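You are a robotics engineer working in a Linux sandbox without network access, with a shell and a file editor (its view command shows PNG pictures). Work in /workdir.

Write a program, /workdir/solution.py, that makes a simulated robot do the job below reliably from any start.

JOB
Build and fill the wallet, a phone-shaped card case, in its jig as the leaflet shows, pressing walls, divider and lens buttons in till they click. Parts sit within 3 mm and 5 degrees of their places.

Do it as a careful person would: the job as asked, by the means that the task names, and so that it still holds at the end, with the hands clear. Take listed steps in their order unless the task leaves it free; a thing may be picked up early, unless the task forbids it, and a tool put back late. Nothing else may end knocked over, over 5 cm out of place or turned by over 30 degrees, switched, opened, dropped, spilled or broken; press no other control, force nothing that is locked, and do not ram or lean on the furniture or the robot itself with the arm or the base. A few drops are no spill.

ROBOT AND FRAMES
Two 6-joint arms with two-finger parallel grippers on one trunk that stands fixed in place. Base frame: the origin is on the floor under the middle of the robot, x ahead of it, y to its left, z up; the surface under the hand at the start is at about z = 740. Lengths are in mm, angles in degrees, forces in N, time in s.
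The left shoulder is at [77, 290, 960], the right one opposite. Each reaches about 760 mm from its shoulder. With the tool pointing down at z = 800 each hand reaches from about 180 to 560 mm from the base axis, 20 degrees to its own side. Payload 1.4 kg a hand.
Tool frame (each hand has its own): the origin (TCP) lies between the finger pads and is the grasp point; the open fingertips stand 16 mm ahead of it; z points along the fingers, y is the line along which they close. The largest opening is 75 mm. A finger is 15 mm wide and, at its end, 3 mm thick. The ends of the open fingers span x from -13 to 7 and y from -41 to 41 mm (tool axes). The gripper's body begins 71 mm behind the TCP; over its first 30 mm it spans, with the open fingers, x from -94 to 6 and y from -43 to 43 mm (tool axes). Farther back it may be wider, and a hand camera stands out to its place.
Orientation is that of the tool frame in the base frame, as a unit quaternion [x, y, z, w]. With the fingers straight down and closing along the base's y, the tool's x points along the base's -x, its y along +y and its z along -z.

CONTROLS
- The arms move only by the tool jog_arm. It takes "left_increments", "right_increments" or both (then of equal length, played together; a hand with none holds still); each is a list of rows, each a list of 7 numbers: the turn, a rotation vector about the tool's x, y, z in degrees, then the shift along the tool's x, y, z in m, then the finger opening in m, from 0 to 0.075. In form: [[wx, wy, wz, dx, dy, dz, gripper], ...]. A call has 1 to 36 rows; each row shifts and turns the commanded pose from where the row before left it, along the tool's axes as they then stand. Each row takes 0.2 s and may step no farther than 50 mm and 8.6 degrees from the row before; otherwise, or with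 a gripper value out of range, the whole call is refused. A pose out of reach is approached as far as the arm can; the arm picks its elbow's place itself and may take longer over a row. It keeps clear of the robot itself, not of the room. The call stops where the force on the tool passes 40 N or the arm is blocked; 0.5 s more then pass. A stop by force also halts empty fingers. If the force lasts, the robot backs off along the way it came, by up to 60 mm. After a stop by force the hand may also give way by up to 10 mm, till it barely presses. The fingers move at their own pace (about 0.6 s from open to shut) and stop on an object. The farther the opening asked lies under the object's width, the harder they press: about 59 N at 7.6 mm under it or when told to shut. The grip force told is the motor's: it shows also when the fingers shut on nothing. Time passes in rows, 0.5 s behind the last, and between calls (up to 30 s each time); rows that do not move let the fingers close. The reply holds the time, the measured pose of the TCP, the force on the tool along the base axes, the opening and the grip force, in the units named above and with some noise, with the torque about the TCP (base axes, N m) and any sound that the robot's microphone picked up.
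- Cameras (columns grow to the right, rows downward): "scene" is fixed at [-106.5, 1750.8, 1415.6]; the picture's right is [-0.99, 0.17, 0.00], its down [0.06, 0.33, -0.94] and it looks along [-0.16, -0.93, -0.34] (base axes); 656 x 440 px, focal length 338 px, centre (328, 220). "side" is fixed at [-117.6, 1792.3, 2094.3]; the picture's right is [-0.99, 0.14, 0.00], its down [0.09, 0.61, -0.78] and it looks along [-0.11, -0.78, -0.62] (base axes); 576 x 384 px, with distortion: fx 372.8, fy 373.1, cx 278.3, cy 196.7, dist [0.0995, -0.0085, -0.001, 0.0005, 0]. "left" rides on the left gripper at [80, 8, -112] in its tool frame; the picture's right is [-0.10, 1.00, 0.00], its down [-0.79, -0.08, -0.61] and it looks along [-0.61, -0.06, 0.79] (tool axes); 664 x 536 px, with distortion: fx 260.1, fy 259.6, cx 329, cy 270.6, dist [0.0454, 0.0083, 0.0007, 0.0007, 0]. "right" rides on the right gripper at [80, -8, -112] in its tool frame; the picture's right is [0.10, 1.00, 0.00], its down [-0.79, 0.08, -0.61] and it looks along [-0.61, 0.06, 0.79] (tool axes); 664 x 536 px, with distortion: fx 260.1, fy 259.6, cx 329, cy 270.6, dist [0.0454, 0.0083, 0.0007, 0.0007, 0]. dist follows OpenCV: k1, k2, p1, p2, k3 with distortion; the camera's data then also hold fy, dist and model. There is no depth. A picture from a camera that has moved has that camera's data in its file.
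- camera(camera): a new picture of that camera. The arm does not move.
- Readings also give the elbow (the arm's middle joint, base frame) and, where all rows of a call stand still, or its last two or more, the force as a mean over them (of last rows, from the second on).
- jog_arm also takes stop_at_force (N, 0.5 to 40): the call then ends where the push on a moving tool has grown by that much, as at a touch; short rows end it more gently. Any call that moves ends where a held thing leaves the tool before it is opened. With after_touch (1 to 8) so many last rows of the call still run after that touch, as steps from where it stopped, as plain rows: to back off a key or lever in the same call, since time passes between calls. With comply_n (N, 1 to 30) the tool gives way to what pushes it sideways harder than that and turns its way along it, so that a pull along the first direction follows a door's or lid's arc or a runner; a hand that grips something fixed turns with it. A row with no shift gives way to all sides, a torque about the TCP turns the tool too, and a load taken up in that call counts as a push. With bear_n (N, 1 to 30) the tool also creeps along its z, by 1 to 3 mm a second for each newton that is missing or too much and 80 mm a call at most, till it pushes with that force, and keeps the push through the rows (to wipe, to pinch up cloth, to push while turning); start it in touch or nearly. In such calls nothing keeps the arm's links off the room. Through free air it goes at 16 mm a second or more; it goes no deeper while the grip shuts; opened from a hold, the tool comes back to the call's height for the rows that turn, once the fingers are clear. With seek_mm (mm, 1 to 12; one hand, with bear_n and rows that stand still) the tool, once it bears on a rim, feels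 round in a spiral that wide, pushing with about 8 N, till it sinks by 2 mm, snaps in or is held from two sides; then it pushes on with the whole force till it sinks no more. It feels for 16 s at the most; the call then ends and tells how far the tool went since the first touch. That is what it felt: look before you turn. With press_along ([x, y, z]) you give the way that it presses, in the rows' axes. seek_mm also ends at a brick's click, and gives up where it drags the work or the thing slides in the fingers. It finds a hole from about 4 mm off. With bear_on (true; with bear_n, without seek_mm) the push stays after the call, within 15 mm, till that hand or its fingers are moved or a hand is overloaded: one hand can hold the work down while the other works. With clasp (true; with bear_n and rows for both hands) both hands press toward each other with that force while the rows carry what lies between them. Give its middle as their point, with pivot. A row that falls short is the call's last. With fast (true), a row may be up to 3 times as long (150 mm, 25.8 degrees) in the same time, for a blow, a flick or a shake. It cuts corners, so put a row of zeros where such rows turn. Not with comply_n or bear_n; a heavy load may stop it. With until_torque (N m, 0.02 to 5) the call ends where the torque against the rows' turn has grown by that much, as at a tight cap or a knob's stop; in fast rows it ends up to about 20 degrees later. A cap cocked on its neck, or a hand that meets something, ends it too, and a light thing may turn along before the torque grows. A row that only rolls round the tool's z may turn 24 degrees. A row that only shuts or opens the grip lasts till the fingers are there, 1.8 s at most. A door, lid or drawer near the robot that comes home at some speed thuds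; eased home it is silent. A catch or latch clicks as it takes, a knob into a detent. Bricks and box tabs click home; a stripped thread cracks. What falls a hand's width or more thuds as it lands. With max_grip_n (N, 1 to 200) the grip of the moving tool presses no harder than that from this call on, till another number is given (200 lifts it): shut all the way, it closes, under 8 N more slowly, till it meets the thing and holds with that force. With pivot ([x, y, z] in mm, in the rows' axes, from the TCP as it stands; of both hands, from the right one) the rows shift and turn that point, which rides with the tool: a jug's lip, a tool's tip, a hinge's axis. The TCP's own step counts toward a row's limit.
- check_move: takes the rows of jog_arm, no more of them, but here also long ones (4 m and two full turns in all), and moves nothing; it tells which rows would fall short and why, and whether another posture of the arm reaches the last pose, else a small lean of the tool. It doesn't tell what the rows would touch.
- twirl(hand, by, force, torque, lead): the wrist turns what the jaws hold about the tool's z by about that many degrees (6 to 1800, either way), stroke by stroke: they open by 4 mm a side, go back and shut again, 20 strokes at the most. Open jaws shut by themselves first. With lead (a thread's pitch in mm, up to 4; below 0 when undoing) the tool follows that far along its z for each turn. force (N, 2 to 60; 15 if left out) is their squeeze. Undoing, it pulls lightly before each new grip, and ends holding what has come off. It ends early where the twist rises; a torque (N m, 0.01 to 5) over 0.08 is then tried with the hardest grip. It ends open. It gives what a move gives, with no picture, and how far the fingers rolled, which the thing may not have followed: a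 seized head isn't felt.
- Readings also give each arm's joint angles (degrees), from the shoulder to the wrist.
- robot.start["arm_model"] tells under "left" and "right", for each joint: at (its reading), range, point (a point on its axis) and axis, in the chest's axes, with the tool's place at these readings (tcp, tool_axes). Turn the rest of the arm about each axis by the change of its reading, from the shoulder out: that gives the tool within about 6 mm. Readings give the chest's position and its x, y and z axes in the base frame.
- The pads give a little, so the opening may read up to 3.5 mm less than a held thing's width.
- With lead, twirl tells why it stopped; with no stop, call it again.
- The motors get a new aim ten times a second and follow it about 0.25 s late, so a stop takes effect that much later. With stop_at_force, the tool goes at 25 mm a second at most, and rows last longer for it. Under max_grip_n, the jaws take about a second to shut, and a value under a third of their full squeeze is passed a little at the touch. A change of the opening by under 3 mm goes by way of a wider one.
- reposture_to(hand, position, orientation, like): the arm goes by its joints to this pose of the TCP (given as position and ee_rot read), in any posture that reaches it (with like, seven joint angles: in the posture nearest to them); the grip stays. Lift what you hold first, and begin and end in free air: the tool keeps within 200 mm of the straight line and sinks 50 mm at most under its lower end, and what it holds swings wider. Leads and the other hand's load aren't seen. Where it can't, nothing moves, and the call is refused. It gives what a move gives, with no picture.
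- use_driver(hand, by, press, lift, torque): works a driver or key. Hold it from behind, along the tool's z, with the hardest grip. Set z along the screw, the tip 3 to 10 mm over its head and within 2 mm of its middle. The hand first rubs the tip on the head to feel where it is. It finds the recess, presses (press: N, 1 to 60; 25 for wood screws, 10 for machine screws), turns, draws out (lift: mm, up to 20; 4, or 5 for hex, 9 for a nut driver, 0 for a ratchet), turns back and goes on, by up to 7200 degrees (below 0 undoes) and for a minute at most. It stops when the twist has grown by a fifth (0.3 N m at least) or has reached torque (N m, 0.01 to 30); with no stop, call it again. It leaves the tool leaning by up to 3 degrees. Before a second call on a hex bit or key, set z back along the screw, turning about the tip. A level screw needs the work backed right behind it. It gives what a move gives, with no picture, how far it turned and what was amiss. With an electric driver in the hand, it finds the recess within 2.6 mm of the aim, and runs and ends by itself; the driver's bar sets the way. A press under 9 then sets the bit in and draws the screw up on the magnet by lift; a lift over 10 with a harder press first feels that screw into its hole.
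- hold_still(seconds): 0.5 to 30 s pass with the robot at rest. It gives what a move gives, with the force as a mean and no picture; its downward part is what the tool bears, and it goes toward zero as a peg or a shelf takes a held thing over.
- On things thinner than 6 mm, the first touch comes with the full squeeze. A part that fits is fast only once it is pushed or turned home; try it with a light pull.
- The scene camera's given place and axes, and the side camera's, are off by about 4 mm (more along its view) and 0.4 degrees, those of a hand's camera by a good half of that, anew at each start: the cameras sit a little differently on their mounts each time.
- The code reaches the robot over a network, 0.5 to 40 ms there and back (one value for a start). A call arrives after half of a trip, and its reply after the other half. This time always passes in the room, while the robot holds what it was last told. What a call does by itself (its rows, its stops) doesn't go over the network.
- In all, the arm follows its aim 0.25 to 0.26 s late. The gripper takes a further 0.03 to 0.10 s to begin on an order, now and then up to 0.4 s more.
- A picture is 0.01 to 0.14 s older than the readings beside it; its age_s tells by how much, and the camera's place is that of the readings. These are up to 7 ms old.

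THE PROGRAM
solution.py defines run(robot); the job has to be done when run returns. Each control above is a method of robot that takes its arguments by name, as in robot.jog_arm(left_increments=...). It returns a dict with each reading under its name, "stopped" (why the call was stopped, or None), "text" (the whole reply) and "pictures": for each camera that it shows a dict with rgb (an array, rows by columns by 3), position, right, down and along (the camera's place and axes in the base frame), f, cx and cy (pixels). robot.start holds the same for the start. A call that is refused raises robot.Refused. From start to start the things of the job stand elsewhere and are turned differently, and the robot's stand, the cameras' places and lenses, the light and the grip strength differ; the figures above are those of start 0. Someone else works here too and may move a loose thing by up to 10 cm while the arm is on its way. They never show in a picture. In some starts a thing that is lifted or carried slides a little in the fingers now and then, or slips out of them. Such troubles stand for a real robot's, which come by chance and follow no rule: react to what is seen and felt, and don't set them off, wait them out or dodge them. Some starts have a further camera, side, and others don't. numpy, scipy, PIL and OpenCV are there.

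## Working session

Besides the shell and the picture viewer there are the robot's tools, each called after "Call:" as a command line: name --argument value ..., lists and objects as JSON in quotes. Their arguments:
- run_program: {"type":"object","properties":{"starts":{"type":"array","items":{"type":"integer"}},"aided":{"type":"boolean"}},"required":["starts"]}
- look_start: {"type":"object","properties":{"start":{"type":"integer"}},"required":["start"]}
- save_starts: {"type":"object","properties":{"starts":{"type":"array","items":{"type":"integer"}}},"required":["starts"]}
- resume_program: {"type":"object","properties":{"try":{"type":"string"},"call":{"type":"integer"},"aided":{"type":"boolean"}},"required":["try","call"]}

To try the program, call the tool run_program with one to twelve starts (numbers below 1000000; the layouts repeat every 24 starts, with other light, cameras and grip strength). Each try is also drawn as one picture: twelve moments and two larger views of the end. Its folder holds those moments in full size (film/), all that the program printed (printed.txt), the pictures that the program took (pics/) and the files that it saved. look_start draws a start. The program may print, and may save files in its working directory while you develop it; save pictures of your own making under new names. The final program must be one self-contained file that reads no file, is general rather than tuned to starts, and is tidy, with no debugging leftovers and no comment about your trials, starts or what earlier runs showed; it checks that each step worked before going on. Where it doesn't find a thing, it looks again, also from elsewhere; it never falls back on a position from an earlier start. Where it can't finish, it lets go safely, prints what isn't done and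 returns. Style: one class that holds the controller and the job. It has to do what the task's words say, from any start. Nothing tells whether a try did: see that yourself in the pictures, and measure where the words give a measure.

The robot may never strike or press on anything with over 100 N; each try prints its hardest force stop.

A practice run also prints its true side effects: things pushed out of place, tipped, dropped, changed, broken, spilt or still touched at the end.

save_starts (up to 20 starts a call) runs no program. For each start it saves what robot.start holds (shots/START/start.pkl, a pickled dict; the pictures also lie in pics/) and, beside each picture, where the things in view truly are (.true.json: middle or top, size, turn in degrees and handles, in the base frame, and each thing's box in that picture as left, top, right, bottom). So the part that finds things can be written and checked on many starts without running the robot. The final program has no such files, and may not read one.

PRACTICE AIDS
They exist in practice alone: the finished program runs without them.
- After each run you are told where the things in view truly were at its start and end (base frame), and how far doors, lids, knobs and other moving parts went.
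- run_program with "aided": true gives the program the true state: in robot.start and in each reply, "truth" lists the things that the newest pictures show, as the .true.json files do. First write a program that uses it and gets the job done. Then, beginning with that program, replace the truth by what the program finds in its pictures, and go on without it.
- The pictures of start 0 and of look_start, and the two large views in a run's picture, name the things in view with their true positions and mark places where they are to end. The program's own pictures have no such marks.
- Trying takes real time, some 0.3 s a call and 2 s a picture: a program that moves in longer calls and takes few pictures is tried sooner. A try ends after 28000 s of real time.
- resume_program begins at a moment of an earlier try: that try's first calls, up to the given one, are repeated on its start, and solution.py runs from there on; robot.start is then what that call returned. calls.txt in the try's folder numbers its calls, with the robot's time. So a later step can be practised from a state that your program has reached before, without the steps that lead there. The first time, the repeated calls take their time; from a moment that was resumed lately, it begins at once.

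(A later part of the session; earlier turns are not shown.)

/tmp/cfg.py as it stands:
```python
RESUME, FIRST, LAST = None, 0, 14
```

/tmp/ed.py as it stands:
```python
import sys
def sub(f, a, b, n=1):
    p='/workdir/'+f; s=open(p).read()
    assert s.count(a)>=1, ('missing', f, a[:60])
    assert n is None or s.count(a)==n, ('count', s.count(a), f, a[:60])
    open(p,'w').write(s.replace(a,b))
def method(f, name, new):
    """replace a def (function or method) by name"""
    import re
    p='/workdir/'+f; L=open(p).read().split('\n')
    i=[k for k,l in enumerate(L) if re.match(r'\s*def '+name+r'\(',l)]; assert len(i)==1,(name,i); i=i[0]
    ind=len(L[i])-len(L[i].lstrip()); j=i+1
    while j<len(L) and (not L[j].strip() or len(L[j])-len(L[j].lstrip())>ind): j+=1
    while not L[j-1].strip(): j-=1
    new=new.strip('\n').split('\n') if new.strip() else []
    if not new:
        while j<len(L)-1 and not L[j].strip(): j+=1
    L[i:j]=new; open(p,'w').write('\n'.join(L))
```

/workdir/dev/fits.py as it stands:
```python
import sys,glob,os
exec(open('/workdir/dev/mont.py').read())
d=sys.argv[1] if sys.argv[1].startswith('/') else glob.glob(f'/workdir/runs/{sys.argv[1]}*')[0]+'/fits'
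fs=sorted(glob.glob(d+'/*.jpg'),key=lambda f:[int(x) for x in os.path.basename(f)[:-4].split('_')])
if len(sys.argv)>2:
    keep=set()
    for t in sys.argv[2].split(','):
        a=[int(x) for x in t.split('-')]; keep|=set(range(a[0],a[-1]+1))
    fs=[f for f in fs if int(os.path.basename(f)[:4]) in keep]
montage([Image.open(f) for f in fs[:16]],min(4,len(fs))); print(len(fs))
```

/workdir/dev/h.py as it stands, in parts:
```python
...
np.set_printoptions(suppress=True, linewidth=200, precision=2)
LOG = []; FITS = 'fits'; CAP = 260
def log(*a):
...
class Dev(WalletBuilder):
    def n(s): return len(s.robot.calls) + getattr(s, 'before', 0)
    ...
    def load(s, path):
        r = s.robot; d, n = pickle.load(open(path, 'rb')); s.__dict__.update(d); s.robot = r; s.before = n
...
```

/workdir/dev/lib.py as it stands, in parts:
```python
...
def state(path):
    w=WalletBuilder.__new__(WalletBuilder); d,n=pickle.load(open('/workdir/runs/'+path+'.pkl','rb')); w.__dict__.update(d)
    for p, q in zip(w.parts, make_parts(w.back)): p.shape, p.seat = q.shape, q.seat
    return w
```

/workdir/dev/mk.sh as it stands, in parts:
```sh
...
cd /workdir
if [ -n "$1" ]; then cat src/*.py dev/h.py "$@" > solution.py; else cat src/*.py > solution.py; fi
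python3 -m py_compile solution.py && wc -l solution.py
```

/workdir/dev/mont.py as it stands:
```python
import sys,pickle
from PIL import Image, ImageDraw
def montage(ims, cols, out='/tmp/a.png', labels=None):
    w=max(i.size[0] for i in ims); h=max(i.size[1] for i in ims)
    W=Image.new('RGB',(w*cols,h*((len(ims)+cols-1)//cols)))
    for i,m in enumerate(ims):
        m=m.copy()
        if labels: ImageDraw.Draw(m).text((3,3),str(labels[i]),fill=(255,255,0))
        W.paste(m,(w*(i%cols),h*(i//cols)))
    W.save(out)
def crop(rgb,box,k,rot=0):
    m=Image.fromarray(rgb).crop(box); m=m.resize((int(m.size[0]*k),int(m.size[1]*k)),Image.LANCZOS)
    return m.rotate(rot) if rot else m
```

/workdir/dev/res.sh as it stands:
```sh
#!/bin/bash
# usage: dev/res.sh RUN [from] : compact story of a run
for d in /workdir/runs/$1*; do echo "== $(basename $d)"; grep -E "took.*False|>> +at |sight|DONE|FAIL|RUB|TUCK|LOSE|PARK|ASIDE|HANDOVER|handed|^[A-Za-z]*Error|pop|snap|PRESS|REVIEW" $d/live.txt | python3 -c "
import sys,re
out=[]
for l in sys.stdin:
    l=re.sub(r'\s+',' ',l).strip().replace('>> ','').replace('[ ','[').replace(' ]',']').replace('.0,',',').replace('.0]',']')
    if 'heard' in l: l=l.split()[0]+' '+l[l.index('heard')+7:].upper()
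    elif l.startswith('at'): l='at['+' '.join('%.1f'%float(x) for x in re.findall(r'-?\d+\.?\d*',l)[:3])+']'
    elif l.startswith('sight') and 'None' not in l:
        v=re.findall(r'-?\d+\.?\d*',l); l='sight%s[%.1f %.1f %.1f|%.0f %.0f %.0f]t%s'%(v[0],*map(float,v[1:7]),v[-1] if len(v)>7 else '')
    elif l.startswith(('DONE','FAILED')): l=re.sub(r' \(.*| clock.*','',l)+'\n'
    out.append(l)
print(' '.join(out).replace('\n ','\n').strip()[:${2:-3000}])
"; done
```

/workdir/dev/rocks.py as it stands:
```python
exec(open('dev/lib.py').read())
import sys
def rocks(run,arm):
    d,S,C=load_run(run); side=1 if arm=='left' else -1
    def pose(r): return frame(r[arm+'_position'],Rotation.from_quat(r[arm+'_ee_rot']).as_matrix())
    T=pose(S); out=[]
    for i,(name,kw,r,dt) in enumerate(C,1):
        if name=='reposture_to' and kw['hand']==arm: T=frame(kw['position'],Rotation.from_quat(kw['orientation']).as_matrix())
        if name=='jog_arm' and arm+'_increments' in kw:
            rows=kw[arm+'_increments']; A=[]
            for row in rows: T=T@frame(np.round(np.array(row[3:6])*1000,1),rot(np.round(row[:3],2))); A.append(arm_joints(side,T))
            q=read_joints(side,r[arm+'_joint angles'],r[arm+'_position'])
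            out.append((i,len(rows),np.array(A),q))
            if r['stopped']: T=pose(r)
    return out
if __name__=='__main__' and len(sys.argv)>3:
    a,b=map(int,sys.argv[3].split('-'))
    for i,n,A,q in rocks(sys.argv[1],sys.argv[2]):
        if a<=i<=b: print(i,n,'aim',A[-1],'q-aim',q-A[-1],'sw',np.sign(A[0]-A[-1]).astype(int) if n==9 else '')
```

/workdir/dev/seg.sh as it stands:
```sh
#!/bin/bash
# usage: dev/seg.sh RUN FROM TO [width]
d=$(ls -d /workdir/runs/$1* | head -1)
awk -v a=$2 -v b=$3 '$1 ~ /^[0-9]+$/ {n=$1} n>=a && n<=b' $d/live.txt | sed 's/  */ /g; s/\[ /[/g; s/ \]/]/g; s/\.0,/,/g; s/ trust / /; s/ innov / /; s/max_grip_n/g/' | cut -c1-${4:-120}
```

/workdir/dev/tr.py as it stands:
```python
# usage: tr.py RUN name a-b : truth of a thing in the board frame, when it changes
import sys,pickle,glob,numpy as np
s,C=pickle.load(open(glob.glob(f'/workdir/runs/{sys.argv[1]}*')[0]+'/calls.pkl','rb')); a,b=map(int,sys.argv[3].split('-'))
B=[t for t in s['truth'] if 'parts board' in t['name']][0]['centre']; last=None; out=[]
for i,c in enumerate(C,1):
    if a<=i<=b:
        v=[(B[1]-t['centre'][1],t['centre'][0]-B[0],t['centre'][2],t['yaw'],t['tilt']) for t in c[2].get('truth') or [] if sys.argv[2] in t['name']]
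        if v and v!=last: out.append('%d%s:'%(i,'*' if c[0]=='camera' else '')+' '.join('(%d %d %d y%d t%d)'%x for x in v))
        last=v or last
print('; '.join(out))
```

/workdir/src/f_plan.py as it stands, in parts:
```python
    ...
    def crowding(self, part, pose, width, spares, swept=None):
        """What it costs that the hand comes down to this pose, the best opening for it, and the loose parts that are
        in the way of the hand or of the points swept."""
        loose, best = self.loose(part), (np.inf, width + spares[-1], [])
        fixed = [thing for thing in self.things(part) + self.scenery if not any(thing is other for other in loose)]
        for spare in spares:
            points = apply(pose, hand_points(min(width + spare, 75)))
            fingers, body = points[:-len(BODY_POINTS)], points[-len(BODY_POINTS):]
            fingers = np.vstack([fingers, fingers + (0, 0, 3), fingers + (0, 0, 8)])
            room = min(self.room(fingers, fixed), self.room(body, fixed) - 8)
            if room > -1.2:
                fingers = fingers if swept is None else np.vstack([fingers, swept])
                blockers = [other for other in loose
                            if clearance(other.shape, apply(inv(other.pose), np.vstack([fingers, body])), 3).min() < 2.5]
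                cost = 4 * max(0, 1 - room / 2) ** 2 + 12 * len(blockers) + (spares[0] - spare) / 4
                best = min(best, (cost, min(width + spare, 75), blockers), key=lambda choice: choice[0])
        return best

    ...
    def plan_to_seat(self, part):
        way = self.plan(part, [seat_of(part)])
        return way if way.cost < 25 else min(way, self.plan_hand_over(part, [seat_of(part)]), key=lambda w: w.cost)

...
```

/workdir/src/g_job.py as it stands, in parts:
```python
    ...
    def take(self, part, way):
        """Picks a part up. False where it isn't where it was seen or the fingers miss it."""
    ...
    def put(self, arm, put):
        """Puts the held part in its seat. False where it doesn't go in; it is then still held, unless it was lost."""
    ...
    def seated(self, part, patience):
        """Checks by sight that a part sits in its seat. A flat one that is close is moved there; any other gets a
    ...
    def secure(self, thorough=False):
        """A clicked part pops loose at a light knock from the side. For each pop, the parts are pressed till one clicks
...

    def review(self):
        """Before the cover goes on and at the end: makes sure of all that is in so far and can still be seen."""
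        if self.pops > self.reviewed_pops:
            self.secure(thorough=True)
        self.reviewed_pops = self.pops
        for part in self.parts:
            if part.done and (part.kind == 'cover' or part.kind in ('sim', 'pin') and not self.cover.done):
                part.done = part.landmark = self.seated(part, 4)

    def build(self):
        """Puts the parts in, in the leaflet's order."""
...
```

View /workdir/runs/037_start8/film.png

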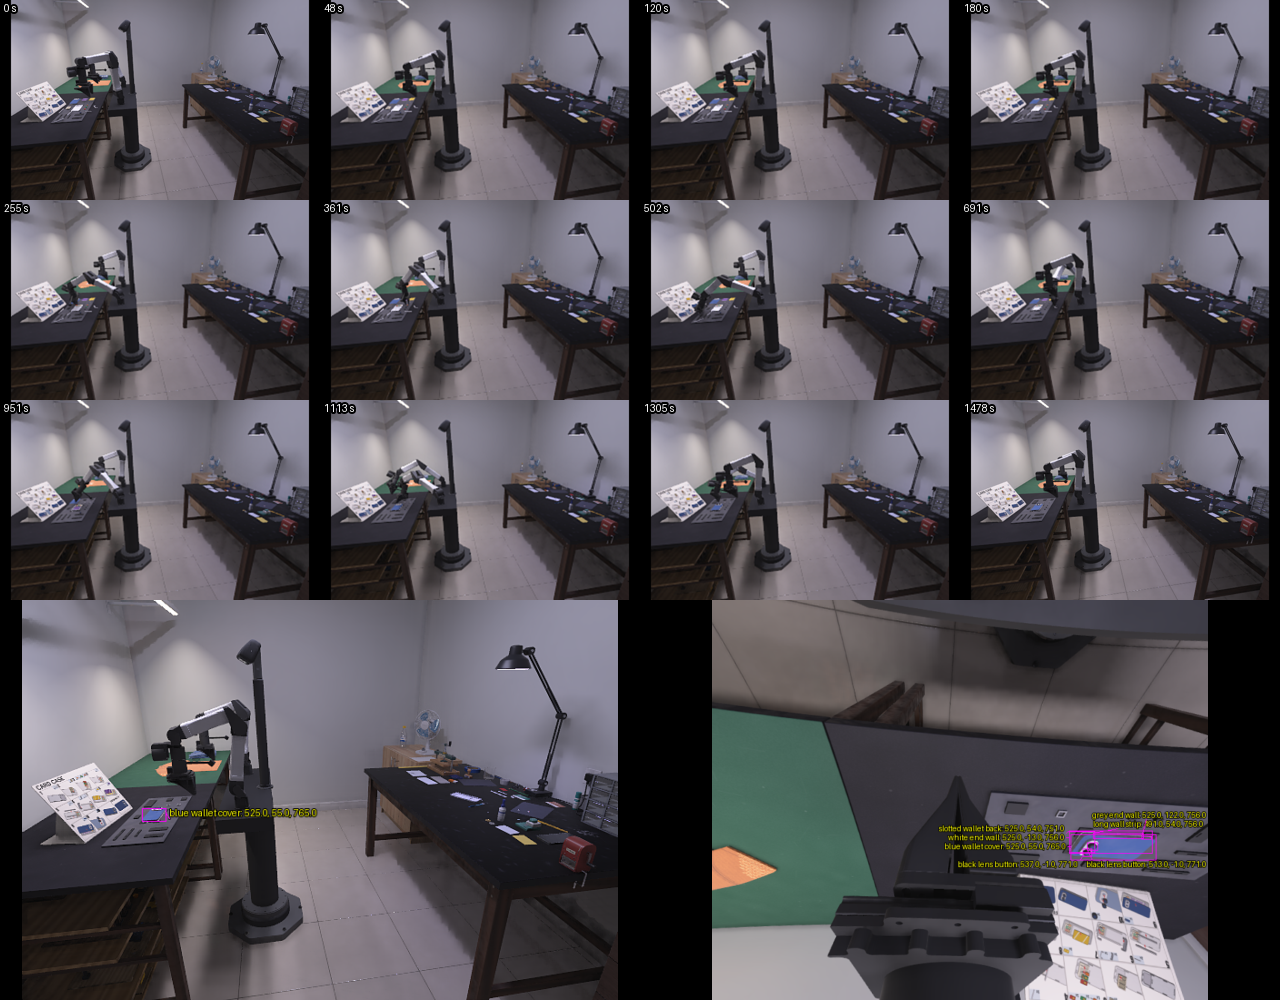

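```bash
cd /workdir; python3 dev/tr.py 037_start11 eject 200-545 | head -20; python3 dev/tr.py 037_start11 divider 230-560 | head; dev/seg.sh 037_start11 510 521 150; dev/seg.sh 037_start11 381 388 150
```

```text
200*:(53 -19 757 y-91 t0); 233:(53 -19 756 y-91 t0); 234:(53 -19 757 y-91 t0); 235:(56 -20 758 y-89 t7); 336:(57 -20 758 y-89 t7); 337:(57 -19 758 y-89 t7); 373:(56 -20 758 y-90 t7); 377:(57 -20 758 y-89 t7); 378:(57 -20 759 y-89 t7); 379:(57 -20 758 y-89 t7); 418:(56 -20 758 y-89 t7); 419:(56 -20 759 y-90 t7); 420:(55 -20 758 y-90 t7); 516:(55 -20 758 y-90 t3); 518:(55 -20 756 y-90 t0); 519:(55 -20 757 y-90 t0); 533:(55 -20 756 y-90 t0); 534:(55 -19 757 y-90 t1); 535:(55 -19 757 y-90 t0)
230*:(33 2 763 y-90 t1); 231:(33 3 763 y-90 t1); 233:(31 0 755 y-90 t0); 336:(32 0 755 y-90 t0); 337:(32 1 755 y-90 t0); 373:(32 0 755 y-91 t0); 377:(32 0 755 y-90 t0); 378:(32 0 756 y-90 t0); 379:(32 0 755 y-90 t0); 418:(32 0 756 y-90 t1); 420:(32 0 755 y-90 t0); 516:(32 0 755 y-90 t1); 517:(32 0 755 y-90 t0); 518:(32 0 755 y-90 t1); 519:(32 0 755 y-90 t0); 534:(32 0 755 y-89 t0)
510 jog r 14 tip [49.7 -19.93 775.11] F [1.4 -0.2 1.4] gap 33.8 0.1 
511 look r 0.74 [-1.71 1.27 1.63 0.07 0.06 -0.38]
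512 jog r 5 tip [49.35 -19.43 764.26] F [4.3 4.2 -0.1] gap 33.8 0.0 
513 jog r 5 tip [50.1 -18.26 768.29] F [1.5 1.3 -1.5] gap 33.8 0.0 
514 jog r 5 tip [49.32 -16.96 772.53] F [-1.1 -0.9 0.] gap 33.8 0.1 
515 look r 0.77 [-0.06 0.4 0.55 -0.02 0.06 -0.03]
 converge True 4 0.14
516 jog r 5 tip [51. -18.96 762.26] F [2.5 1.7 3.6] gap 33.8 0.1 
517 jog r 2 tip [51.26 -19.34 762.09] F [-3.6 -2.9 2.4] gap 33.8 0.0 
>> land 511 517 Fz 2.4 clicks 5 0 [0.62 0.67 0.52]
518 jog r 1 {'g': 6} tip [48.87 -18.84 761.81] F [0.2 2.2 3.] gap 27.8 0.6 
519 jog r 7 tip [49.38 -17.48 785.76] F [0.8 -0.9 -0.5] gap 27.8 0.1 heard: pop
520 jog r 12 tip [83.55 1.93 791.43] F [-2.1 -1.1 -0.2] gap 10.4 0.0 
521 look r 0.64 [-0.2 0.4 1.14 0.28 -0.01 -0.3]
381 jog l 13 tip [-339.2 -148.77 786.87] F [-0.8 0.2 1.5] gap 10.4 0.1 
382 look l 0.90 [2.65 1.23 1.55 0.26 -0.43 0.05]
383 jog l 9 tip [-319.82 -127.24 804.65] F [-0.5 0.8 -0.9] gap 10.4 0.1 
384 look l 0.87 [0.35 0.46 0.81 0.22 -0.13 0.04]
>> find 384 white end wall 2 0.04/0.10 lean 6 [-371. -85. 744.] ([344, 453, 744.0], 179, 6)
>> LOSE 384 white end wall
385 jog l 10 tip [-398.5 -150.2 869.46] F [-0.2 -1.2 0.3] gap 10.4 0.1 
386 look l 0.97 [1.13 1.66 0.81 0.29 -0.18 -0.03]
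387 jog l 8 tip [-280.73 -150.43 870.99] F [1.7 1.6 0.] gap 10.4 0.0 
388 look l 0.81 [-0.56 -0.34 1.56 0.1 -0.11 0.23]
>> find 388 white end wall 2 0.79/0.58 lean 6 [-399. -131. 744.] ([344, 453, 744.0], 179, 6)
```

```bash
cd /workdir; grep -h "TAKE.*divider" runs/03[4-7]*/live.txt | cut -c1-120; dev/seg.sh 037_start11 233 236 150;  dev/seg.sh 037_start8 243 246 150; dev/seg.sh 037_start8 411 413 150; dev/seg.sh 037_start8 646 658 150 | grep -E "find|LOSE"; python3 - <<'EOF'
import pickle,collections
S,C=pickle.load(open('/workdir/runs/037_start8/calls.pkl','rb'))
t=collections.Counter(); n=collections.Counter()
for c in C: t[c[0]]+=c[3]; n[c[0]]+=1
print(t,n, sum(len(c[1].get('left_increments',c[1].get('right_increments',[]))) for c in C))
EOF
```

```text
>> TAKE 332 divider left cost 13.7 open 17 13 grip [0.  0.  2.2] tilt 23 
>> TAKE 291 divider left cost 11.6 open 17 13 grip [0.  0.  3.1] tilt 15 
>> TAKE 64 divider right cost 14.2 open 17 13 grip [0.  0.  2.2] tilt 0 
>> TAKE 332 divider right cost 12.8 open 17 13 grip [0.  0.  3.1] tilt 15 
>> TAKE 332 divider left cost 15.3 open 17 13 grip [0.  0.  2.2] tilt 23 
>> TAKE 254 divider left cost 11.7 open 17 13 grip [0.  0.  3.1] tilt 15 
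>> TAKE 208 divider left cost 11.7 open 17 13 grip [0.  0.  3.1] tilt 15 
>> TAKE 223 divider left cost 15.1 open 17 13 grip [0.  0.  2.2] tilt 23 
233 jog l 5 tip [31.3 0.35 760.97] F [0.5 -1. 4.3] gap 2.6 56.6 heard: snap
>> land 224 233 Fz 4.3 clicks 1 0 [-1.06 -0.28 -3.18]
234 jog l 2 tip [31.4 0.75 761.48] F [-2.2 1.4 0.6] gap 2.6 56.9 
235 jog l 1 tip [28.27 0.99 761.25] F [1.3 -0.7 0.] gap 13.6 0.0 
236 jog l 7 tip [28.15 0.29 783.16] F [-0.4 0.7 -1.7] gap 13.6 0.0 
>> DONE 236 divider ([475, 24, 755.0], -90, 0) clock 483.5
KEEP k5 236
243 jog l 5 tip [31.04 0.03 760.05] F [-2.9 2.2 3.4] gap 2.6 50.7 heard: snap
>> land 240 243 Fz 3.4 clicks 1 0 [-1.04 -0.56 -3.41]
244 jog l 2 tip [32.07 1.09 761.15] F [-1.3 1.3 -0.3] gap 2.6 51.2 
245 jog l 1 tip [28.12 0.01 761.46] F [-2.6 3.3 -0.6] gap 13.9 0.0 heard: pop
246 jog l 7 tip [28.04 -2.46 782.18] F [4.1 -2.8 -1.7] gap 13.9 0.0 
>> DONE 246 divider ([525, 24, 755.0], 90, 0) clock 474.1
>> PRESS 246 divider
411 jog r 5 tip [77.47 -1.5 764.1] F [1.1 0.3 1.3] gap 3.3 51.2 heard: snap
>> land 398 411 Fz 1.3 clicks 6 1 [-1. -0.06 -1.99]
412 jog r 2 tip [77.67 -0.91 764.42] F [-1.9 -1.3 -0.1] gap 3.3 51.2 heard: pop
413 jog r 1 tip [77.46 -0.9 764.71] F [-1.3 -1.1 -1.5] gap 13.2 0.0 
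>> find 651 near lens 2 0.14/0.21 lean 103 [228. -100. 751.] ([536, -1, 771.0], 62, 0)
>> LOSE 651 near lens
>> find 655 near lens 2 0.40/0.50 lean 89 [58. 7. 785.] ([536, -1, 771.0], 62, 0)
Counter({'jog_arm': 1272.2288208007812, 'camera': 203.43277263641357, 'reposture_to': 2.402144193649292}) Counter({'jog_arm': 552, 'camera': 250, 'reposture_to': 3}) 5029
```

```bash
cd /workdir; awk '/LOSE 651/,/DONE 705/' runs/037_start8/live.txt | grep -E "^>>|heard" | cut -c1-150; awk '/TAKE.*far lens/,/DONE 632/' runs/037_start8/live.txt | grep -E "^>>|heard" | cut -c1-150; dev/seg.sh 037_start8 745 750 140
```

```text
>> LOSE 651 near lens
>> find 655 near lens 2 0.40/0.50 lean 89 [ 58.   7. 785.] ([536.0, -1.0, 771.0], 62.0, 0)
>> find 673 near lens 8 0.30/0.61 lean 55 [ 138. -132.  748.] ([393.0, -83.0, 748.0], 136.0, 60)
>> find 677 near lens 2 0.55/0.74 lean 59 [ 138. -132.  748.] ([393.0, -83.0, 748.0], 136.0, 60)
>> TAKE 677 near lens right cost 8.1 open 30 26 grip [0. 0. 2.] tilt 30 
>> measure 687 True changed [ -1.43  -0.02  -2.32  -0.14 -11.66  -0.1 ]
>> took 687 True gap 15.8 [ -0.25  -0.02  -1.78  -0.14 -11.12  -0.1 ]
>> measure 693 True True False changed [ 0.48 -0.15  0.62 -0.19 19.93 -0.12]
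>> follow 694 cover [ 0.12 -0.33 -0.05]
>> land 694 698 Fz 3.8 clicks 10 4 [ 1.18  0.13 -5.96]
>>    at [ 0.62 -0.27 -4.76  0.31 -0.17 -0.  ]
>> follow 699 cover [ 0.06 -0.41 -0.24]
700 jog r 2  tip [ 58.74  -8.08 776.36] F [-0.1  0.   5.2] gap 15.8 27.8  heard: pop
702 jog r 2  tip [ 59.4   -8.33 774.92] F [2.4 2.5 8.8] gap 15.8 27.1  heard: snap
>> DONE 705 near lens ([513.0, -1.0, 772.0], -61.0, 0) clock 1286.9
>> TAKE 605 far lens left cost 8.0 open 30 26 grip [0. 0. 2.] tilt 23 
>> measure 617 True changed [-0.34 -0.07 -0.   -0.05  0.04 -0.02]
>> took 617 True gap 15.2 [-0.45 -0.07  0.93 -0.05  0.17 -0.02]
>> measure 622 True True False changed [ 0.07 -0.05  0.   -0.03  0.02 -0.01]
>> follow 623 cover [ 0.22 -0.17  0.19]
629 jog l 5  tip [ 54.73  14.16 777.78] F [-0.6  0.8  1.5] gap 15.2 31.5  heard: snap, pop
>> land 623 629 Fz 1.5 clicks 9 4 [ 2.68 -0.35 -6.07]
>> DONE 632 far lens ([536.0, -1.0, 771.0], 62.0, 0) clock 1127.4
745 look r 0.68 [-0.11 -1.21 -0.37 -0.14 0. -0.13]
746 jog r 5 tip [54.53 -7.1 793.44] F [1.4 0.2 -0.5] gap 0.0 0.0 
747 look r 0.68 [0.57 0.32 -0.24 0.03 -0.03 -0.07]
 converge True 2 0.41
748 jog r 5 tip [57.22 -9.26 780.23] F [-2.4 -2.5 5.2] gap 0.0 0.1 heard: snap, pop
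>> land 745 748 Fz 5.2 clicks 12 6 [0.63 -0.67 -1.67]
749 jog r 2 tip [57.14 -8.67 781.64] F [0.2 -0.3 1.6] gap 0.0 0.0 heard: snap
750 jog r 7 tip [56.72 -7.96 806.35] F [-0.5 -0.4 -2.1] gap 0.0 0.0 
>> REVIEW 750
>> PRESS 750 white end wall
```

```bash
cd /workdir; python3 - <<'EOF'
exec(open('/workdir/dev/ed.py').read())
G='src/g_job.py'
method(G,'review','''
    def review(self):
        """Before the cover goes on and at the end: makes sure of all that is in so far and can still be seen."""
        self.secure(thorough=self.pops > self.reviewed_pops)
        self.reviewed_pops = self.pops
        for part in self.parts:
            if part.done and (part.kind == 'cover' or part.kind in ('sim', 'pin') and not self.cover.done):
                part.done = part.landmark = self.seated(part, 4)
        self.secure()
''')
sub('src/f_plan.py',"cost = 4 * max(0, 1 - room / 2) ** 2 + 12 * len(blockers) + (spares[0] - spare) / 4","cost = 4 * max(0, 1 - room / 2) ** 2 + 12 * len(blockers) + (spares[0] - spare) / 4 + spare / 2 * (room < 0)")
sub('dev/h.py',"CAP = 260","CAP = 330")
EOF
cat > /tmp/t.py <<'EOF'
exec(open('/workdir/dev/lib.py').read())
for run in ('037_start11','037_start8'):
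    w=state(run+'/k4'); p=w.parts[4]
    way=w.plan_to_seat(p); print(way.cost,way.grasp.grip[:3,3],way.put.opening,way.take.opening,way.second is not None)
EOF
python3 /tmp/t.py; dev/mk.sh dev/full.py /tmp/cfg.py
```

```text
15.870640816578298 [0.  0.  3.1] 7.9 17.4 False
17.856770780623343 [0.  0.  2.2] 7.9 17.4 False
2179 solution.py
```

Call:
run_program --starts '[2,4]' --aided true

```text
start 2: the program ran to its end; ended at 1187 s after 690 calls; force stops 0; side effects: wl divider is still touched; picture: runs/038_start2/film.png
truly, at the start (base frame, mm): sim pocket insert middle [609.0, -95.0, 759.0], turned 0.0 degrees; red sim card middle [437.0, -40.0, 756.0], turned -90.0 degrees; green sim card middle [437.0, -95.0, 756.0], turned -90.0 degrees; orange eject pin middle [437.0, -153.0, 757.0], turned -90.0 degrees; yellow travel card middle [433.0, -345.0, 756.0], turned -90.0 degrees; purple travel card middle [513.0, -345.0, 756.0], turned -90.0 degrees; blue wallet cover middle [605.0, -298.0, 761.0], turned -90.0 degrees; long wall strip middle [435.0, 91.0, 758.0], turned 76.0 degrees; long wall strip middle [494.0, 242.0, 750.0], turned 51.0 degrees; white end wall middle [579.0, 146.0, 755.0], turned -179.0 degrees; grey end wall middle [353.0, -80.0, 744.0], turned 45.0 degrees; divider strip middle [659.0, -165.0, 749.0], turned -180.0 degrees; black lens button middle [481.0, -147.0, 755.0], turned -99.0 degrees; black lens button middle [607.0, 33.0, 754.0], turned 171.0 degrees; slotted wallet back middle [525.0, -95.0, 751.0], turned -90.0 degrees; wallet parts board middle [525.0, -95.0, 748.0], turned -90.0 degrees
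truly, at the end (base frame, mm): sim pocket insert middle [524.0, -149.0, 754.0], turned -90.0 degrees; red sim card middle [542.0, -147.0, 756.0], turned -90.0 degrees; green sim card middle [522.0, -147.0, 756.0], turned -90.0 degrees; orange eject pin middle [505.0, -148.0, 757.0], turned -90.0 degrees; yellow travel card middle [433.0, -345.0, 756.0], turned -90.0 degrees; purple travel card middle [513.0, -345.0, 756.0], turned -90.0 degrees; blue wallet cover middle [605.0, -298.0, 761.0], turned -90.0 degrees; long wall strip middle [435.0, 91.0, 758.0], turned 76.0 degrees; long wall strip middle [337.0, 98.0, 742.0], turned -30.0 degrees; white end wall middle [579.0, 146.0, 755.0], turned -179.0 degrees; grey end wall middle [353.0, -80.0, 744.0], turned 45.0 degrees; divider strip middle [527.0, -125.0, 769.0], turned -90.0 degrees; black lens button middle [607.0, 33.0, 754.0], turned 171.0 degrees; wallet parts board middle [525.0, -95.0, 748.0], turned -90.0 degrees; slotted wallet back middle [524.0, -95.0, 751.0], turned -90.0 degrees; wallet leaflet middle [813.0, -84.0, 873.0], turned -96.0 degrees
self.robot.camera(camera=arm.name))['pictures'][arm.name])
                                 ~~~~~~~~~~~~~~~~~^^^^^^^^^^^^^^^^^
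  File "solution.py", line 2061, in call
    if len(s.calls) > s.limit: raise RuntimeError('CAP')
                               ^^^^^^^^^^^^^^^^^^^^^^^^^
RuntimeError: CAP

calls 690 real 1373 s in calls 1197 s

start 4: the program ran to its end; ended at 649 s after 296 calls; force stops 0; side effects: none; picture: runs/038_start4/film.png
truly, at the start (base frame, mm): sim pocket insert middle [609.0, -95.0, 759.0], turned 0.0 degrees; red sim card middle [437.0, -40.0, 756.0], turned -90.0 degrees; green sim card middle [437.0, -95.0, 756.0], turned -90.0 degrees; orange eject pin middle [437.0, -153.0, 757.0], turned -90.0 degrees; yellow travel card middle [433.0, -345.0, 756.0], turned -90.0 degrees; purple travel card middle [513.0, -345.0, 756.0], turned -90.0 degrees; blue wallet cover middle [605.0, -298.0, 761.0], turned -90.0 degrees; long wall strip middle [412.0, 41.0, 753.0], turned -167.0 degrees; long wall strip middle [363.0, -62.0, 750.0], turned -165.0 degrees; white end wall middle [544.0, 134.0, 757.0], turned -145.0 degrees; grey end wall middle [575.0, 226.0, 751.0], turned -169.0 degrees; black lens button middle [457.0, -461.0, 745.0], turned 114.0 degrees; black lens button middle [673.0, 19.0, 745.0], turned 76.0 degrees; wallet parts board middle [525.0, -95.0, 748.0], turned -90.0 degrees; slotted wallet back middle [525.0, -95.0, 751.0], turned -90.0 degrees
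truly, at the end (base frame, mm): sim pocket insert middle [524.0, -149.0, 754.0], turned -90.0 degrees; red sim card middle [431.0, -39.0, 756.0], turned -90.0 degrees; green sim card middle [437.0, -95.0, 756.0], turned -90.0 degrees; orange eject pin middle [437.0, -153.0, 757.0], turned -90.0 degrees; yellow travel card middle [433.0, -345.0, 756.0], turned -90.0 degrees; purple travel card middle [513.0, -345.0, 756.0], turned -90.0 degrees; blue wallet cover middle [605.0, -298.0, 761.0], turned -90.0 degrees; long wall strip middle [411.0, 41.0, 753.0], turned -167.0 degrees; long wall strip middle [360.0, -62.0, 750.0], turned -167.0 degrees; white end wall middle [543.0, 134.0, 757.0], turned -145.0 degrees; grey end wall middle [575.0, 227.0, 751.0], turned -169.0 degrees; divider strip middle [559.0, -125.0, 758.0], turned 15.0 degrees; black lens button middle [457.0, -461.0, 745.0], turned 114.0 degrees; black lens button middle [673.0, 19.0, 745.0], turned 76.0 degrees; wallet parts board middle [525.0, -95.0, 748.0], turned -90.0 degrees; slotted wallet back middle [524.0, -95.0, 751.0], turned -90.0 degrees
Not done: red sim, green sim, eject pin, divider, far long wall, near long wall, grey end wall, white end wall, yellow card, purple card, cover, far lens, near lens
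calls 296 real 669 s in calls 527 s
```

```bash
cd /workdir; dev/res.sh 038 4000; awk '/DONE.*insert/,0' runs/038_start4/live.txt | grep -E "^>>|refit" | cut -c1-150 | head -50
```

```text
== 038_start2
PARK 37 near lens took 93 False gap 75.0 PARK 93 insert at[0.4 -0.6 -1.6] sight153[-0.1 1.7 1.5|3 -0 -0]t3 sight157[-0.1 1.8 1.3|3 1 0]t3 at[0.2 1.2 0.1] at[-0.7 -0.9 -0.2] at[-0.1 -0.6 -2.1] sight207[-0.3 -0.1 0.5|0 2 -0]t0 DONE 207 insert
sight259[0.2 -0.2 0.2|1 0 -1]t0 DONE 259 red sim
sight326[0.6 0.3 0.3|2 1 2]t0 DONE 326 green sim
sight359[0.1 0.7 -0.3|-1 -1 1]t0 DONE 359 eject pin
LOSE 363 divider PARK 390 far long wall LOSE 418 divider took 418 False gap 18.6 HANDOVER 453 handed 459 right ASIDE 459 at[-0.3 -0.8 -2.2] at[-0.9 -0.8 -2.1] at[-1.3 0.1 -2.1] at[-1.9 -1.1 -2.1] at[-1.6 -0.2 -2.6] at[-1.4 -0.7 -2.8] at[-2.4 0.1 -2.9] at[-1.4 -0.8 -2.6] at[-2.1 -0.0 -2.7] at[-1.6 -0.2 -2.8] at[-1.9 0.1 -1.4] at[-1.0 -0.4 -2.7] ASIDE 623 at[-2.1 -0.6 -3.1] at[-2.1 -0.5 -2.0] at[-0.7 -0.7 -1.8] n = s.n(); r = super().land(arm, hold, goal, *a); s.landed = goal if arm.held else None; log('land', n, s.n(), 'Fz', s.reply[arm.name + '_force'][2], 'clicks', s.clicks, s.pops, offset(inv(goal) @ s.tool(arm) @ hold, np.eye(4))[:3]) RuntimeError: CAP
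== 038_start4
PARK 37 insert took 68 False gap 74.6 PARK 68 insert at[0.6 -1.0 -2.3] sight133[0.4 0.2 0.3|1 -0 0]t0 DONE 133 insert
took 141 False gap 12.4 took 158 False gap 32.5 took 173 False gap 12.4 LOSE 178 red sim LOSE 225 red sim LOSE 271 red sim FAILED 295 red sim
>> DONE 133 insert ([525.0, -149.0, 754.0], -90.0, 0) clock 272.1
>> TAKE 133 red sim right cost 7.6 open 28 21 grip [ 0.   0.  -1.3] tilt 15 
   refit red sim 1 share 0.86 n 50 moved [ 0.1   0.07  0.01  0.    0.03 -0.12]
>> took 141 False gap 12.4 
>> find 148 red sim 2 0.87/0.88 lean 2 [-55. -86. 757.] ([438.0, -40.0, 756.0], -89.0, 0)
>> TAKE 148 red sim right cost 13.5 open 28 21 grip [0.  0.  0.1] tilt 15 
   refit red sim 1 share 0.85 n 49 moved [ 0.32 -0.06  0.03 -0.05  0.39  0.28]
>> land 153 156 Fz 0.8 clicks 0 0 [ 0.43  5.65 -4.03]
>> took 158 False gap 32.5 
>> find 163 red sim 2 0.85/0.90 lean 2 [-55. -86. 757.] ([438.0, -40.0, 756.0], -89.0, 0)
>> TAKE 163 red sim right cost 13.5 open 28 21 grip [0.  0.  0.1] tilt 15 
   refit red sim 1 share 0.88 n 51 moved [ 0.28 -0.02  0.02 -0.09  0.27 -0.1 ]
>> land 168 171 Fz 1.2 clicks 0 0 [-0.16  3.85 -2.87]
>> took 173 False gap 12.4 
>> find 178 red sim 2 0.13/0.25 lean 6 [-56. -87. 763.] ([431.0, -39.0, 756.0], -90.0, 90)
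>> LOSE 178 red sim
>> find 183 red sim 2 0.17/0.26 lean 1 [  6.  81. 755.] ([431.0, -39.0, 756.0], -90.0, 90)
>> find 201 red sim 8 0.23/0.09 lean 0 [244. -35. 757.] 
>> find 221 red sim 8 0.20/0.86 lean 0 [ 282. -100.  754.] 
>> find 225 red sim 2 0.25/0.19 lean 0 [262. -73. 757.] 
>> LOSE 225 red sim
>> find 229 red sim 2 0.18/0.14 lean 0 [266. -69. 757.] 
>> find 247 red sim 8 0.22/0.13 lean 0 [266. -69. 757.] 
>> find 267 red sim 8 0.21/0.95 lean 0 [ 282. -102.  754.] 
>> find 271 red sim 2 0.24/1.00 lean 0 [251. -72. 757.] 
>> LOSE 271 red sim
>> find 275 red sim 2 0.19/0.16 lean 0 [266. -69. 757.] 
>> find 293 red sim 8 0.19/0.25 lean 1 [241. -34. 757.] 
>> FAILED 295 red sim ([431.0, -39.0, 756.0], -90.0, 90) clock 642.4
```

```bash
cd /workdir; dev/seg.sh 038_start4 134 175 140; python3 dev/tr.py 038_start4 "red sim" 134-176; python3 dev/rocks.py 038_start4 right 136-141
```

```text
134 jog r 20 tip [-56.59 -88.23 778.29] F [-0.5 0.5 1.3] gap 28.2 0.0 stops so far: 1
135 look r 0.85 [0.55 -0.44 -0.47 -0.09 -0.45 0.06]
 refit red sim 1 share 0.86 n 50 moved [0.1 0.07 0.01 0. 0.03 -0.12]
136 jog r 4 tip [-57.7 -90.27 761.67] F [-0.6 0.9 1.1] gap 28.2 0.1 stops so far: 1
137 look r 0.86 [0.63 0.42 -0.02 0.03 -0.11 0.01]
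138 jog r 5 tip [-55.14 -87.56 760.29] F [-0.2 -0.5 0.] gap 28.2 0.0 stops so far: 1
139 look r 0.86 [0.02 -0.03 0.11 -0.03 0.01 -0.07]
 converge True 2 0.80
140 jog r 1 {'g': 6} tip [-55.59 -86.4 762.43] F [1.8 0.7 -0.5] gap 2.2 0.0 stops so far: 1
141 jog r 7 tip [-56.2 -87.01 762.32] F [0.7 0.3 -0.3] gap 12.4 0.1 stopped in row 1 (right hand): the held thing left the tool; the command
>> took 141 False gap 12.4 
142 jog r 6 tip [-56.23 -86.4 800.24] F [0.3 0.3 -1.6] gap 8.5 0.0 stops so far: 1
144 jog r 8 tip [-82.91 -104.91 807.7] F [-0.5 -2.3 0.] gap 8.5 0.1 stops so far: 1
145 look r 0.87 [0.39 -0.05 -0.63 0.11 -0.21 -0.16]
146 jog r 16 tip [254.55 -290.97 948.56] F [1.8 -0.2 0.1] gap 8.5 0.1 stops so far: 1
147 jog l 15 tip [-69.4 -175.88 787.36] F [-0.4 1.2 0.9] gap 10.4 0.1 stops so far: 1
148 look l 0.73 [-0.96 0.27 -1.49 0.09 0.58 -0.08]
>> find 148 red sim 2 0.87/0.88 lean 2 [-55. -86. 757.] ([438, -40, 756.0], -89, 0)
>> TAKE 148 red sim right cost 13.5 open 28 21 grip [0. 0. 0.1] tilt 15 
149 jog l 16 tip [-423.28 -261.72 946.51] F [1. 0.5 0.8] gap 10.4 0.0 stops so far: 1
150 jog r 17 tip [-57.18 -87.37 780.19] F [-0.3 -0.6 0.7] gap 27.5 0.1 stops so far: 1
151 look r 0.86 [0.67 0.13 -0.28 -0.13 -0.19 -0.04]
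 refit red sim 1 share 0.85 n 49 moved [0.32 -0.06 0.03 -0.05 0.39 0.28]
152 jog r 4 tip [-57.91 -88.65 765.73] F [-0.2 1. 0.8] gap 27.5 0.1 stops so far: 1
153 look r 0.86 [1. 0.74 0.49 0.08 -0.09 -0.07]
154 jog r 5 tip [-57.04 -85.07 766.05] F [1.8 0.6 -1.9] gap 27.5 0.1 stops so far: 1
155 look r 0.86 [-1.42 -1.09 -0.2 -0.05 -0.01 0.26]
 converge True 2 0.93
156 jog r 5 tip [-56.04 -92.21 757.06] F [-0.1 -0.5 0.8] gap 27.5 0.0 stops so far: 1
>> land 153 156 Fz 0.8 clicks 0 0 [0.43 5.65 -4.03]
157 jog r 1 tip [-55.95 -91.99 756.97] F [-0.9 -0.1 1.] gap 32.5 0.0 stops so far: 1
158 jog r 7 tip [-55.45 -92.13 781.1] F [0.4 -0.7 -1.5] gap 32.5 0.0 stops so far: 1
>> took 158 False gap 32.5 
159 jog r 9 tip [-81.81 -104.54 807.82] F [-1.7 -1.5 -0.1] gap 11.5 0.2 stops so far: 1
160 look r 0.87 [0.93 0.68 -0.74 0.18 -0.24 -0.17]
161 jog r 16 tip [253.85 -291.32 948.87] F [1.3 0.5 0.9] gap 10.2 0.0 stops so far: 1
162 jog l 15 tip [-70.07 -174.54 787.97] F [-0.3 -0.4 0.9] gap 10.4 0.0 stops so far: 1
163 look l 0.73 [-1.02 0.08 -1.44 -0.07 0.36 -0.]
>> find 163 red sim 2 0.85/0.90 lean 2 [-55. -86. 757.] ([438, -40, 756.0], -89, 0)
>> TAKE 163 red sim right cost 13.5 open 28 21 grip [0. 0. 0.1] tilt 15 
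164 jog l 15 tip [-425.03 -262.35 945.48] F [1.9 -0.2 0.1] gap 10.4 0.0 stops so far: 1
165 jog r 17 tip [-56.88 -88.49 779.49] F [-0.9 -1.5 1.1] gap 28.2 0.1 stops so far: 1
166 look r 0.86 [0.52 -0.05 0.03 -0.08 -0.16 0.01]
 refit red sim 1 share 0.88 n 51 moved [0.28 -0.02 0.02 -0.09 0.27 -0.1]
167 jog r 4 tip [-56.92 -88.79 765.96] F [-1.1 0.1 1.2] gap 28.2 0.0 stops so far: 1
168 look r 0.86 [0.35 0.47 0.2 0.03 -0. -0.]
169 jog r 5 tip [-57.09 -87.15 765.41] F [-1.6 -0.6 0.] gap 28.2 0.0 stops so far: 1
170 look r 0.86 [-0.39 -0.56 -0.08 -0.04 -0.04 0.09]
 converge True 2 0.97
171 jog r 5 tip [-55.52 -90.43 758.28] F [-0.3 0.2 1.2] gap 28.2 0.1 stops so far: 1
>> land 168 171 Fz 1.2 clicks 0 0 [-0.16 3.85 -2.87]
172 jog r 1 {'g': 6} tip [-55.18 -89.35 755.8] F [-1.1 -0.4 0.9] gap 12.4 0.0 stops so far: 1
173 jog r 7 tip [-55.55 -89.31 782.09] F [-0.4 -0.2 -1.9] gap 12.4 0.1 stops so far: 1
>> took 173 False gap 12.4 
174 jog r 9 tip [-82.35 -104.42 808.71] F [-2.1 -2.1 -0.5] gap 8.6 0.0 stops so far: 1
175 look r 0.87 [0.24 0.39 -0.64 0.15 -0.18 -0.11]
135*:(-55 -88 756 y-90 t0); 140:(-55 -86 756 y-89 t0); 141:(-55 -87 756 y-89 t0); 172:(-56 -95 757 y-90 t95); 173:(-56 -94 756 y-90 t90)
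136 4 aim [ 33.85  52.56 -13.78 -43.53  13.18  55.17] q-aim [-0.06 -0.3  -0.43  0.24 -0.28 -0.08] sw 
138 5 aim [ 33.76  51.77 -13.21 -44.66  13.02  55.28] q-aim [-0.22  0.48 -0.66  0.71 -0.04  0.02] sw 
140 1 aim [ 33.76  51.77 -13.21 -44.66  13.02  55.28] q-aim [-0.34  0.5  -1.2   1.17  0.18  0.02] sw 
141 7 aim [ 33.76  48.59 -15.83 -39.87  13.02  55.27] q-aim [-0.16  3.69  1.43 -3.61 -0.02 -0.07] sw 
```

```bash
cd /workdir; awk '/DONE 359/,0' runs/038_start2/live.txt | grep -E "^>>" | grep -v follow | cut -c1-150 | head -48; python3 dev/tr.py 038_start2 divider 360-520 | cut -c1-1500
```

```text
>> DONE 359 eject pin ([505.0, -147.0, 757.0], -90.0, 0) clock 632.4
>> find 363 divider 2 0.14/0.74 lean 96 [ 71. 134. 749.] ([659.0, -165.0, 749.0], -180.0, 99)
>> LOSE 363 divider
>> find 367 divider 2 0.38/0.62 lean 90 [ 34.   1. 759.] ([659.0, -165.0, 749.0], -180.0, 99)
>> find 385 divider 8 0.91/0.73 lean 5 [-360.  -24.  744.] ([659.0, -165.0, 749.0], -180.0, 99)
>> find 390 divider 2 0.85/0.64 lean 94 [-328.  -47.  749.] ([659.0, -165.0, 749.0], -180.0, 99)
>> PARK 390 far long wall
>> find 394 far long wall 2 0.60/0.82 lean 95 [-340.  -36.  748.] ([489.0, 245.0, 748.0], 50.0, 94)
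>> TAKE 394 far long wall left cost 37.0 open 21 17 grip [-14.    1.5   3.9] tilt 8 
>> measure 406 True changed [-0.14 -0.15 -0.    0.04  0.01  0.42]
>> took 406 True gap 7.6 [-0.87 -0.15  0.22  0.04  0.04  0.42]
>> measure 408 True changed [ 0.03  0.06 -0.02  0.08  0.03  0.1 ]
>> land 408 413 Fz 0.7 clicks 0 0 [-1.04  2.28  0.39]
>> TAKE 416 divider left cost 24.2 open 19 9 grip [24.   1.5  3. ] tilt 8 H
>> LOSE 418 divider
>> took 418 False gap 18.6 
>> find 422 divider 2 0.03/0.64 lean 91 [-194. -181.  747.] ([659.0, -165.0, 749.0], -180.0, 99)
>> find 439 divider 8 0.75/0.70 lean 86 [ 71. 134. 749.] ([659.0, -165.0, 749.0], -180.0, 99)
>> find 443 divider 2 0.62/0.75 lean 96 [ 70. 134. 749.] ([659.0, -165.0, 749.0], -180.0, 99)
>> TAKE 443 divider right cost 34.8 open 19 8 grip [24.   1.5  3. ] tilt 45 H
>> measure 453 True changed [0. 0. 0. 0. 0. 0.]
>> took 453 True gap 5.3 [-1.49  0.    0.49  0.    0.01  0.  ]
>> HANDOVER 453
>> measure 455 True changed [ 3.66  0.   -2.21  0.06 16.29 -0.07]
>> handed 459 right
>> ASIDE 459
>> find 466 divider 2 0.62/0.92 lean 6 [-107. -193.  742.] ([332.0, 12.0, 744.0], -109.0, 180)
>> TAKE 466 divider right cost 15.0 open 17 9 grip [0.  0.  3.1] tilt 15 
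>> measure 477 True changed [-0.08 -0.01 -0.   -0.04  0.03  0.25]
>> took 477 True gap 2.9 [-0.04 -0.01  0.15 -0.04  0.11  0.25]
>> measure 482 True True False changed [-0.13 -0.   -0.   -0.05 -0.    0.02]
>> land 483 492 Fz 2.7 clicks 0 0 [-0.94 -1.51 -3.49]
>>    at [-0.35 -0.77 -2.18 -0.12  0.13 -0.05]
>> land 497 507 Fz 2.7 clicks 0 0 [-1.78 -0.47 -3.59]
>>    at [-0.95 -0.79 -2.14 -0.18  0.25 -0.1 ]
>> land 512 515 Fz 1.1 clicks 0 0 [-1.62 -0.57 -3.22]
>>    at [-1.27  0.08 -2.13 -0.07  0.37  0.17]
>> land 520 525 Fz 2.4 clicks 0 0 [-2.51 -1.61 -3.55]
>>    at [-1.9  -1.08 -2.12 -0.11  0.36 -0.11]
>> measure 534 True True True changed [ 0.58  0.07 -0.95  0.12  0.38 -0.13]
>> land 534 538 Fz 2.3 clicks 0 0 [-2.65  0.51 -3.94]
>>    at [-1.58 -0.16 -2.61 -0.1   0.37 -0.  ]
>> land 543 548 Fz 2.3 clicks 0 0 [-2.05 -0.09 -3.68]
>>    at [-1.37 -0.66 -2.77 -0.01  0.4  -0.14]
>> land 550 557 Fz 4.9 clicks 0 0 [-3.12 -0.01 -4.26]
>>    at [-2.38  0.14 -2.89 -0.06  0.44  0.16]
>> land 562 569 Fz 2.1 clicks 0 0 [-2.44  0.34 -3.87]
>>    at [-1.36 -0.76 -2.6  -0.22  0.56 -0.07]
360:(70 134 749 y-180 t99); 450:(71 134 749 y-173 t97); 451:(71 135 749 y-172 t97); 452:(71 134 768 y-172 t97); 454:(-116 -189 827 y36 t45); 459:(-116 -190 827 y36 t45); 460:(-107 -193 744 y-109 t180); 474:(-108 -193 744 y-110 t178); 476:(-107 -193 765 y-110 t178); 478:(28 1 779 y-90 t178); 479:(28 0 778 y-90 t178); 484:(28 4 772 y-90 t178); 485:(28 3 770 y-90 t178); 486:(28 2 770 y-90 t178); 488:(28 4 771 y-90 t178); 489:(29 4 771 y-90 t178); 490:(30 3 771 y-90 t179); 492:(31 -1 759 y-90 t179); 495:(31 -1 758 y-90 t179); 497:(30 2 771 y-90 t179); 498:(30 1 767 y-90 t179); 499:(30 3 770 y-90 t179); 500:(31 1 769 y-90 t179); 501:(30 2 768 y-90 t179); 503:(31 1 767 y-90 t179); 504:(31 0 767 y-90 t180); 505:(30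 2 769 y-90 t179); 507:(31 -2 759 y-90 t179); 509:(31 -2 758 y-90 t179); 512:(30 0 767 y-90 t180); 513:(30 2 769 y-90 t179); 515:(31 -2 759 y-90 t179); 518:(31 -2 758 y-90 t179); 520:(30 2 770 y-90 t179)
```

```bash
cd /workdir; python3 dev/fits.py 038_start2 363,443-466; awk '/TAKE 443/,/ASIDE 459/' runs/038_start2/live.txt | grep -E "refit|look|converge" | cut -c1-130; for s in 2 4; do awk '/TAKE.*insert/{c++} c==1' runs/038_start$s/live.txt | awk '/took/{print; exit} {print}' | grep -vE "look|refit" | tail -5 | cut -c1-130; done
```

```text
7
445 look r trust 0.73 innov [-0.99 -0.44  1.29 -0.18  0.07  0.09]
   refit divider 1 share 0.83 n 62 moved [-0.04  0.04  0.04  0.23  0.4   0.09]
447 look r trust 0.72 innov [ 0.14  0.08  0.44 -0.08  0.08 -0.01]
449 look r trust 0.69 innov [ 0.51  0.25  0.03 -0.03  0.02 -0.08]
   converge True 2 0.56
453 look r trust 0.73 innov [-0.72 -0.05 -0.64 -0.02  0.    0.07]
   refit divider 1 share 0.34 n 7 moved [ 0.16 -0.13 -0.14 -0.03  0.02  0.08]
455 look r trust 0.83 innov [-0.24 -0.74 -1.48  0.31 -0.07  0.38]
   refit divider 1 share 0.28 n 5 moved [ 0.   -0.03  0.    0.07 -0.1   0.21]
457 look r trust 0.83 innov [ 0.22 -0.14 -0.11  0.11 -0.02  0.02]
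458 look l trust 0.67 innov [-0.03  1.25  1.81  0.12 -0.32  0.24]
   refit divider 2 share 0.27 n 13 moved [ 0.18 -1.    0.77 -1.    1.44  1.71]
90 jog r 5  tip [  1.08  80.45 755.79] F [5.8 1.8 0. ] gap 71.1 0.0 
   converge False 26 14.96
92 jog r 1  tip [  3.28  77.93 755.43] F [ 3.   0.4 -0.1] gap 75.0 0.0 
93 jog r 7  tip [  4.54  73.79 826.16] F [ 0.9  1.2 -2.3] gap 75.0 0.1 
>> took 93 False gap 75.0 
65 jog r 5  tip [ -0.9   85.19 767.45] F [-4.1 -1.2  0.8] gap 70.7 0.0  stops so far: 1
   converge False 25 3.45
67 jog r 1  tip [ -0.09  84.49 766.69] F [ 0.3 -0.4  0. ] gap 74.6 0.0  stops so far: 1
68 jog r 7  tip [ -0.55  85.19 789.86] F [ 0.9  0.2 -1.1] gap 74.6 0.1  stops so far: 1
>> took 68 False gap 74.6 
```

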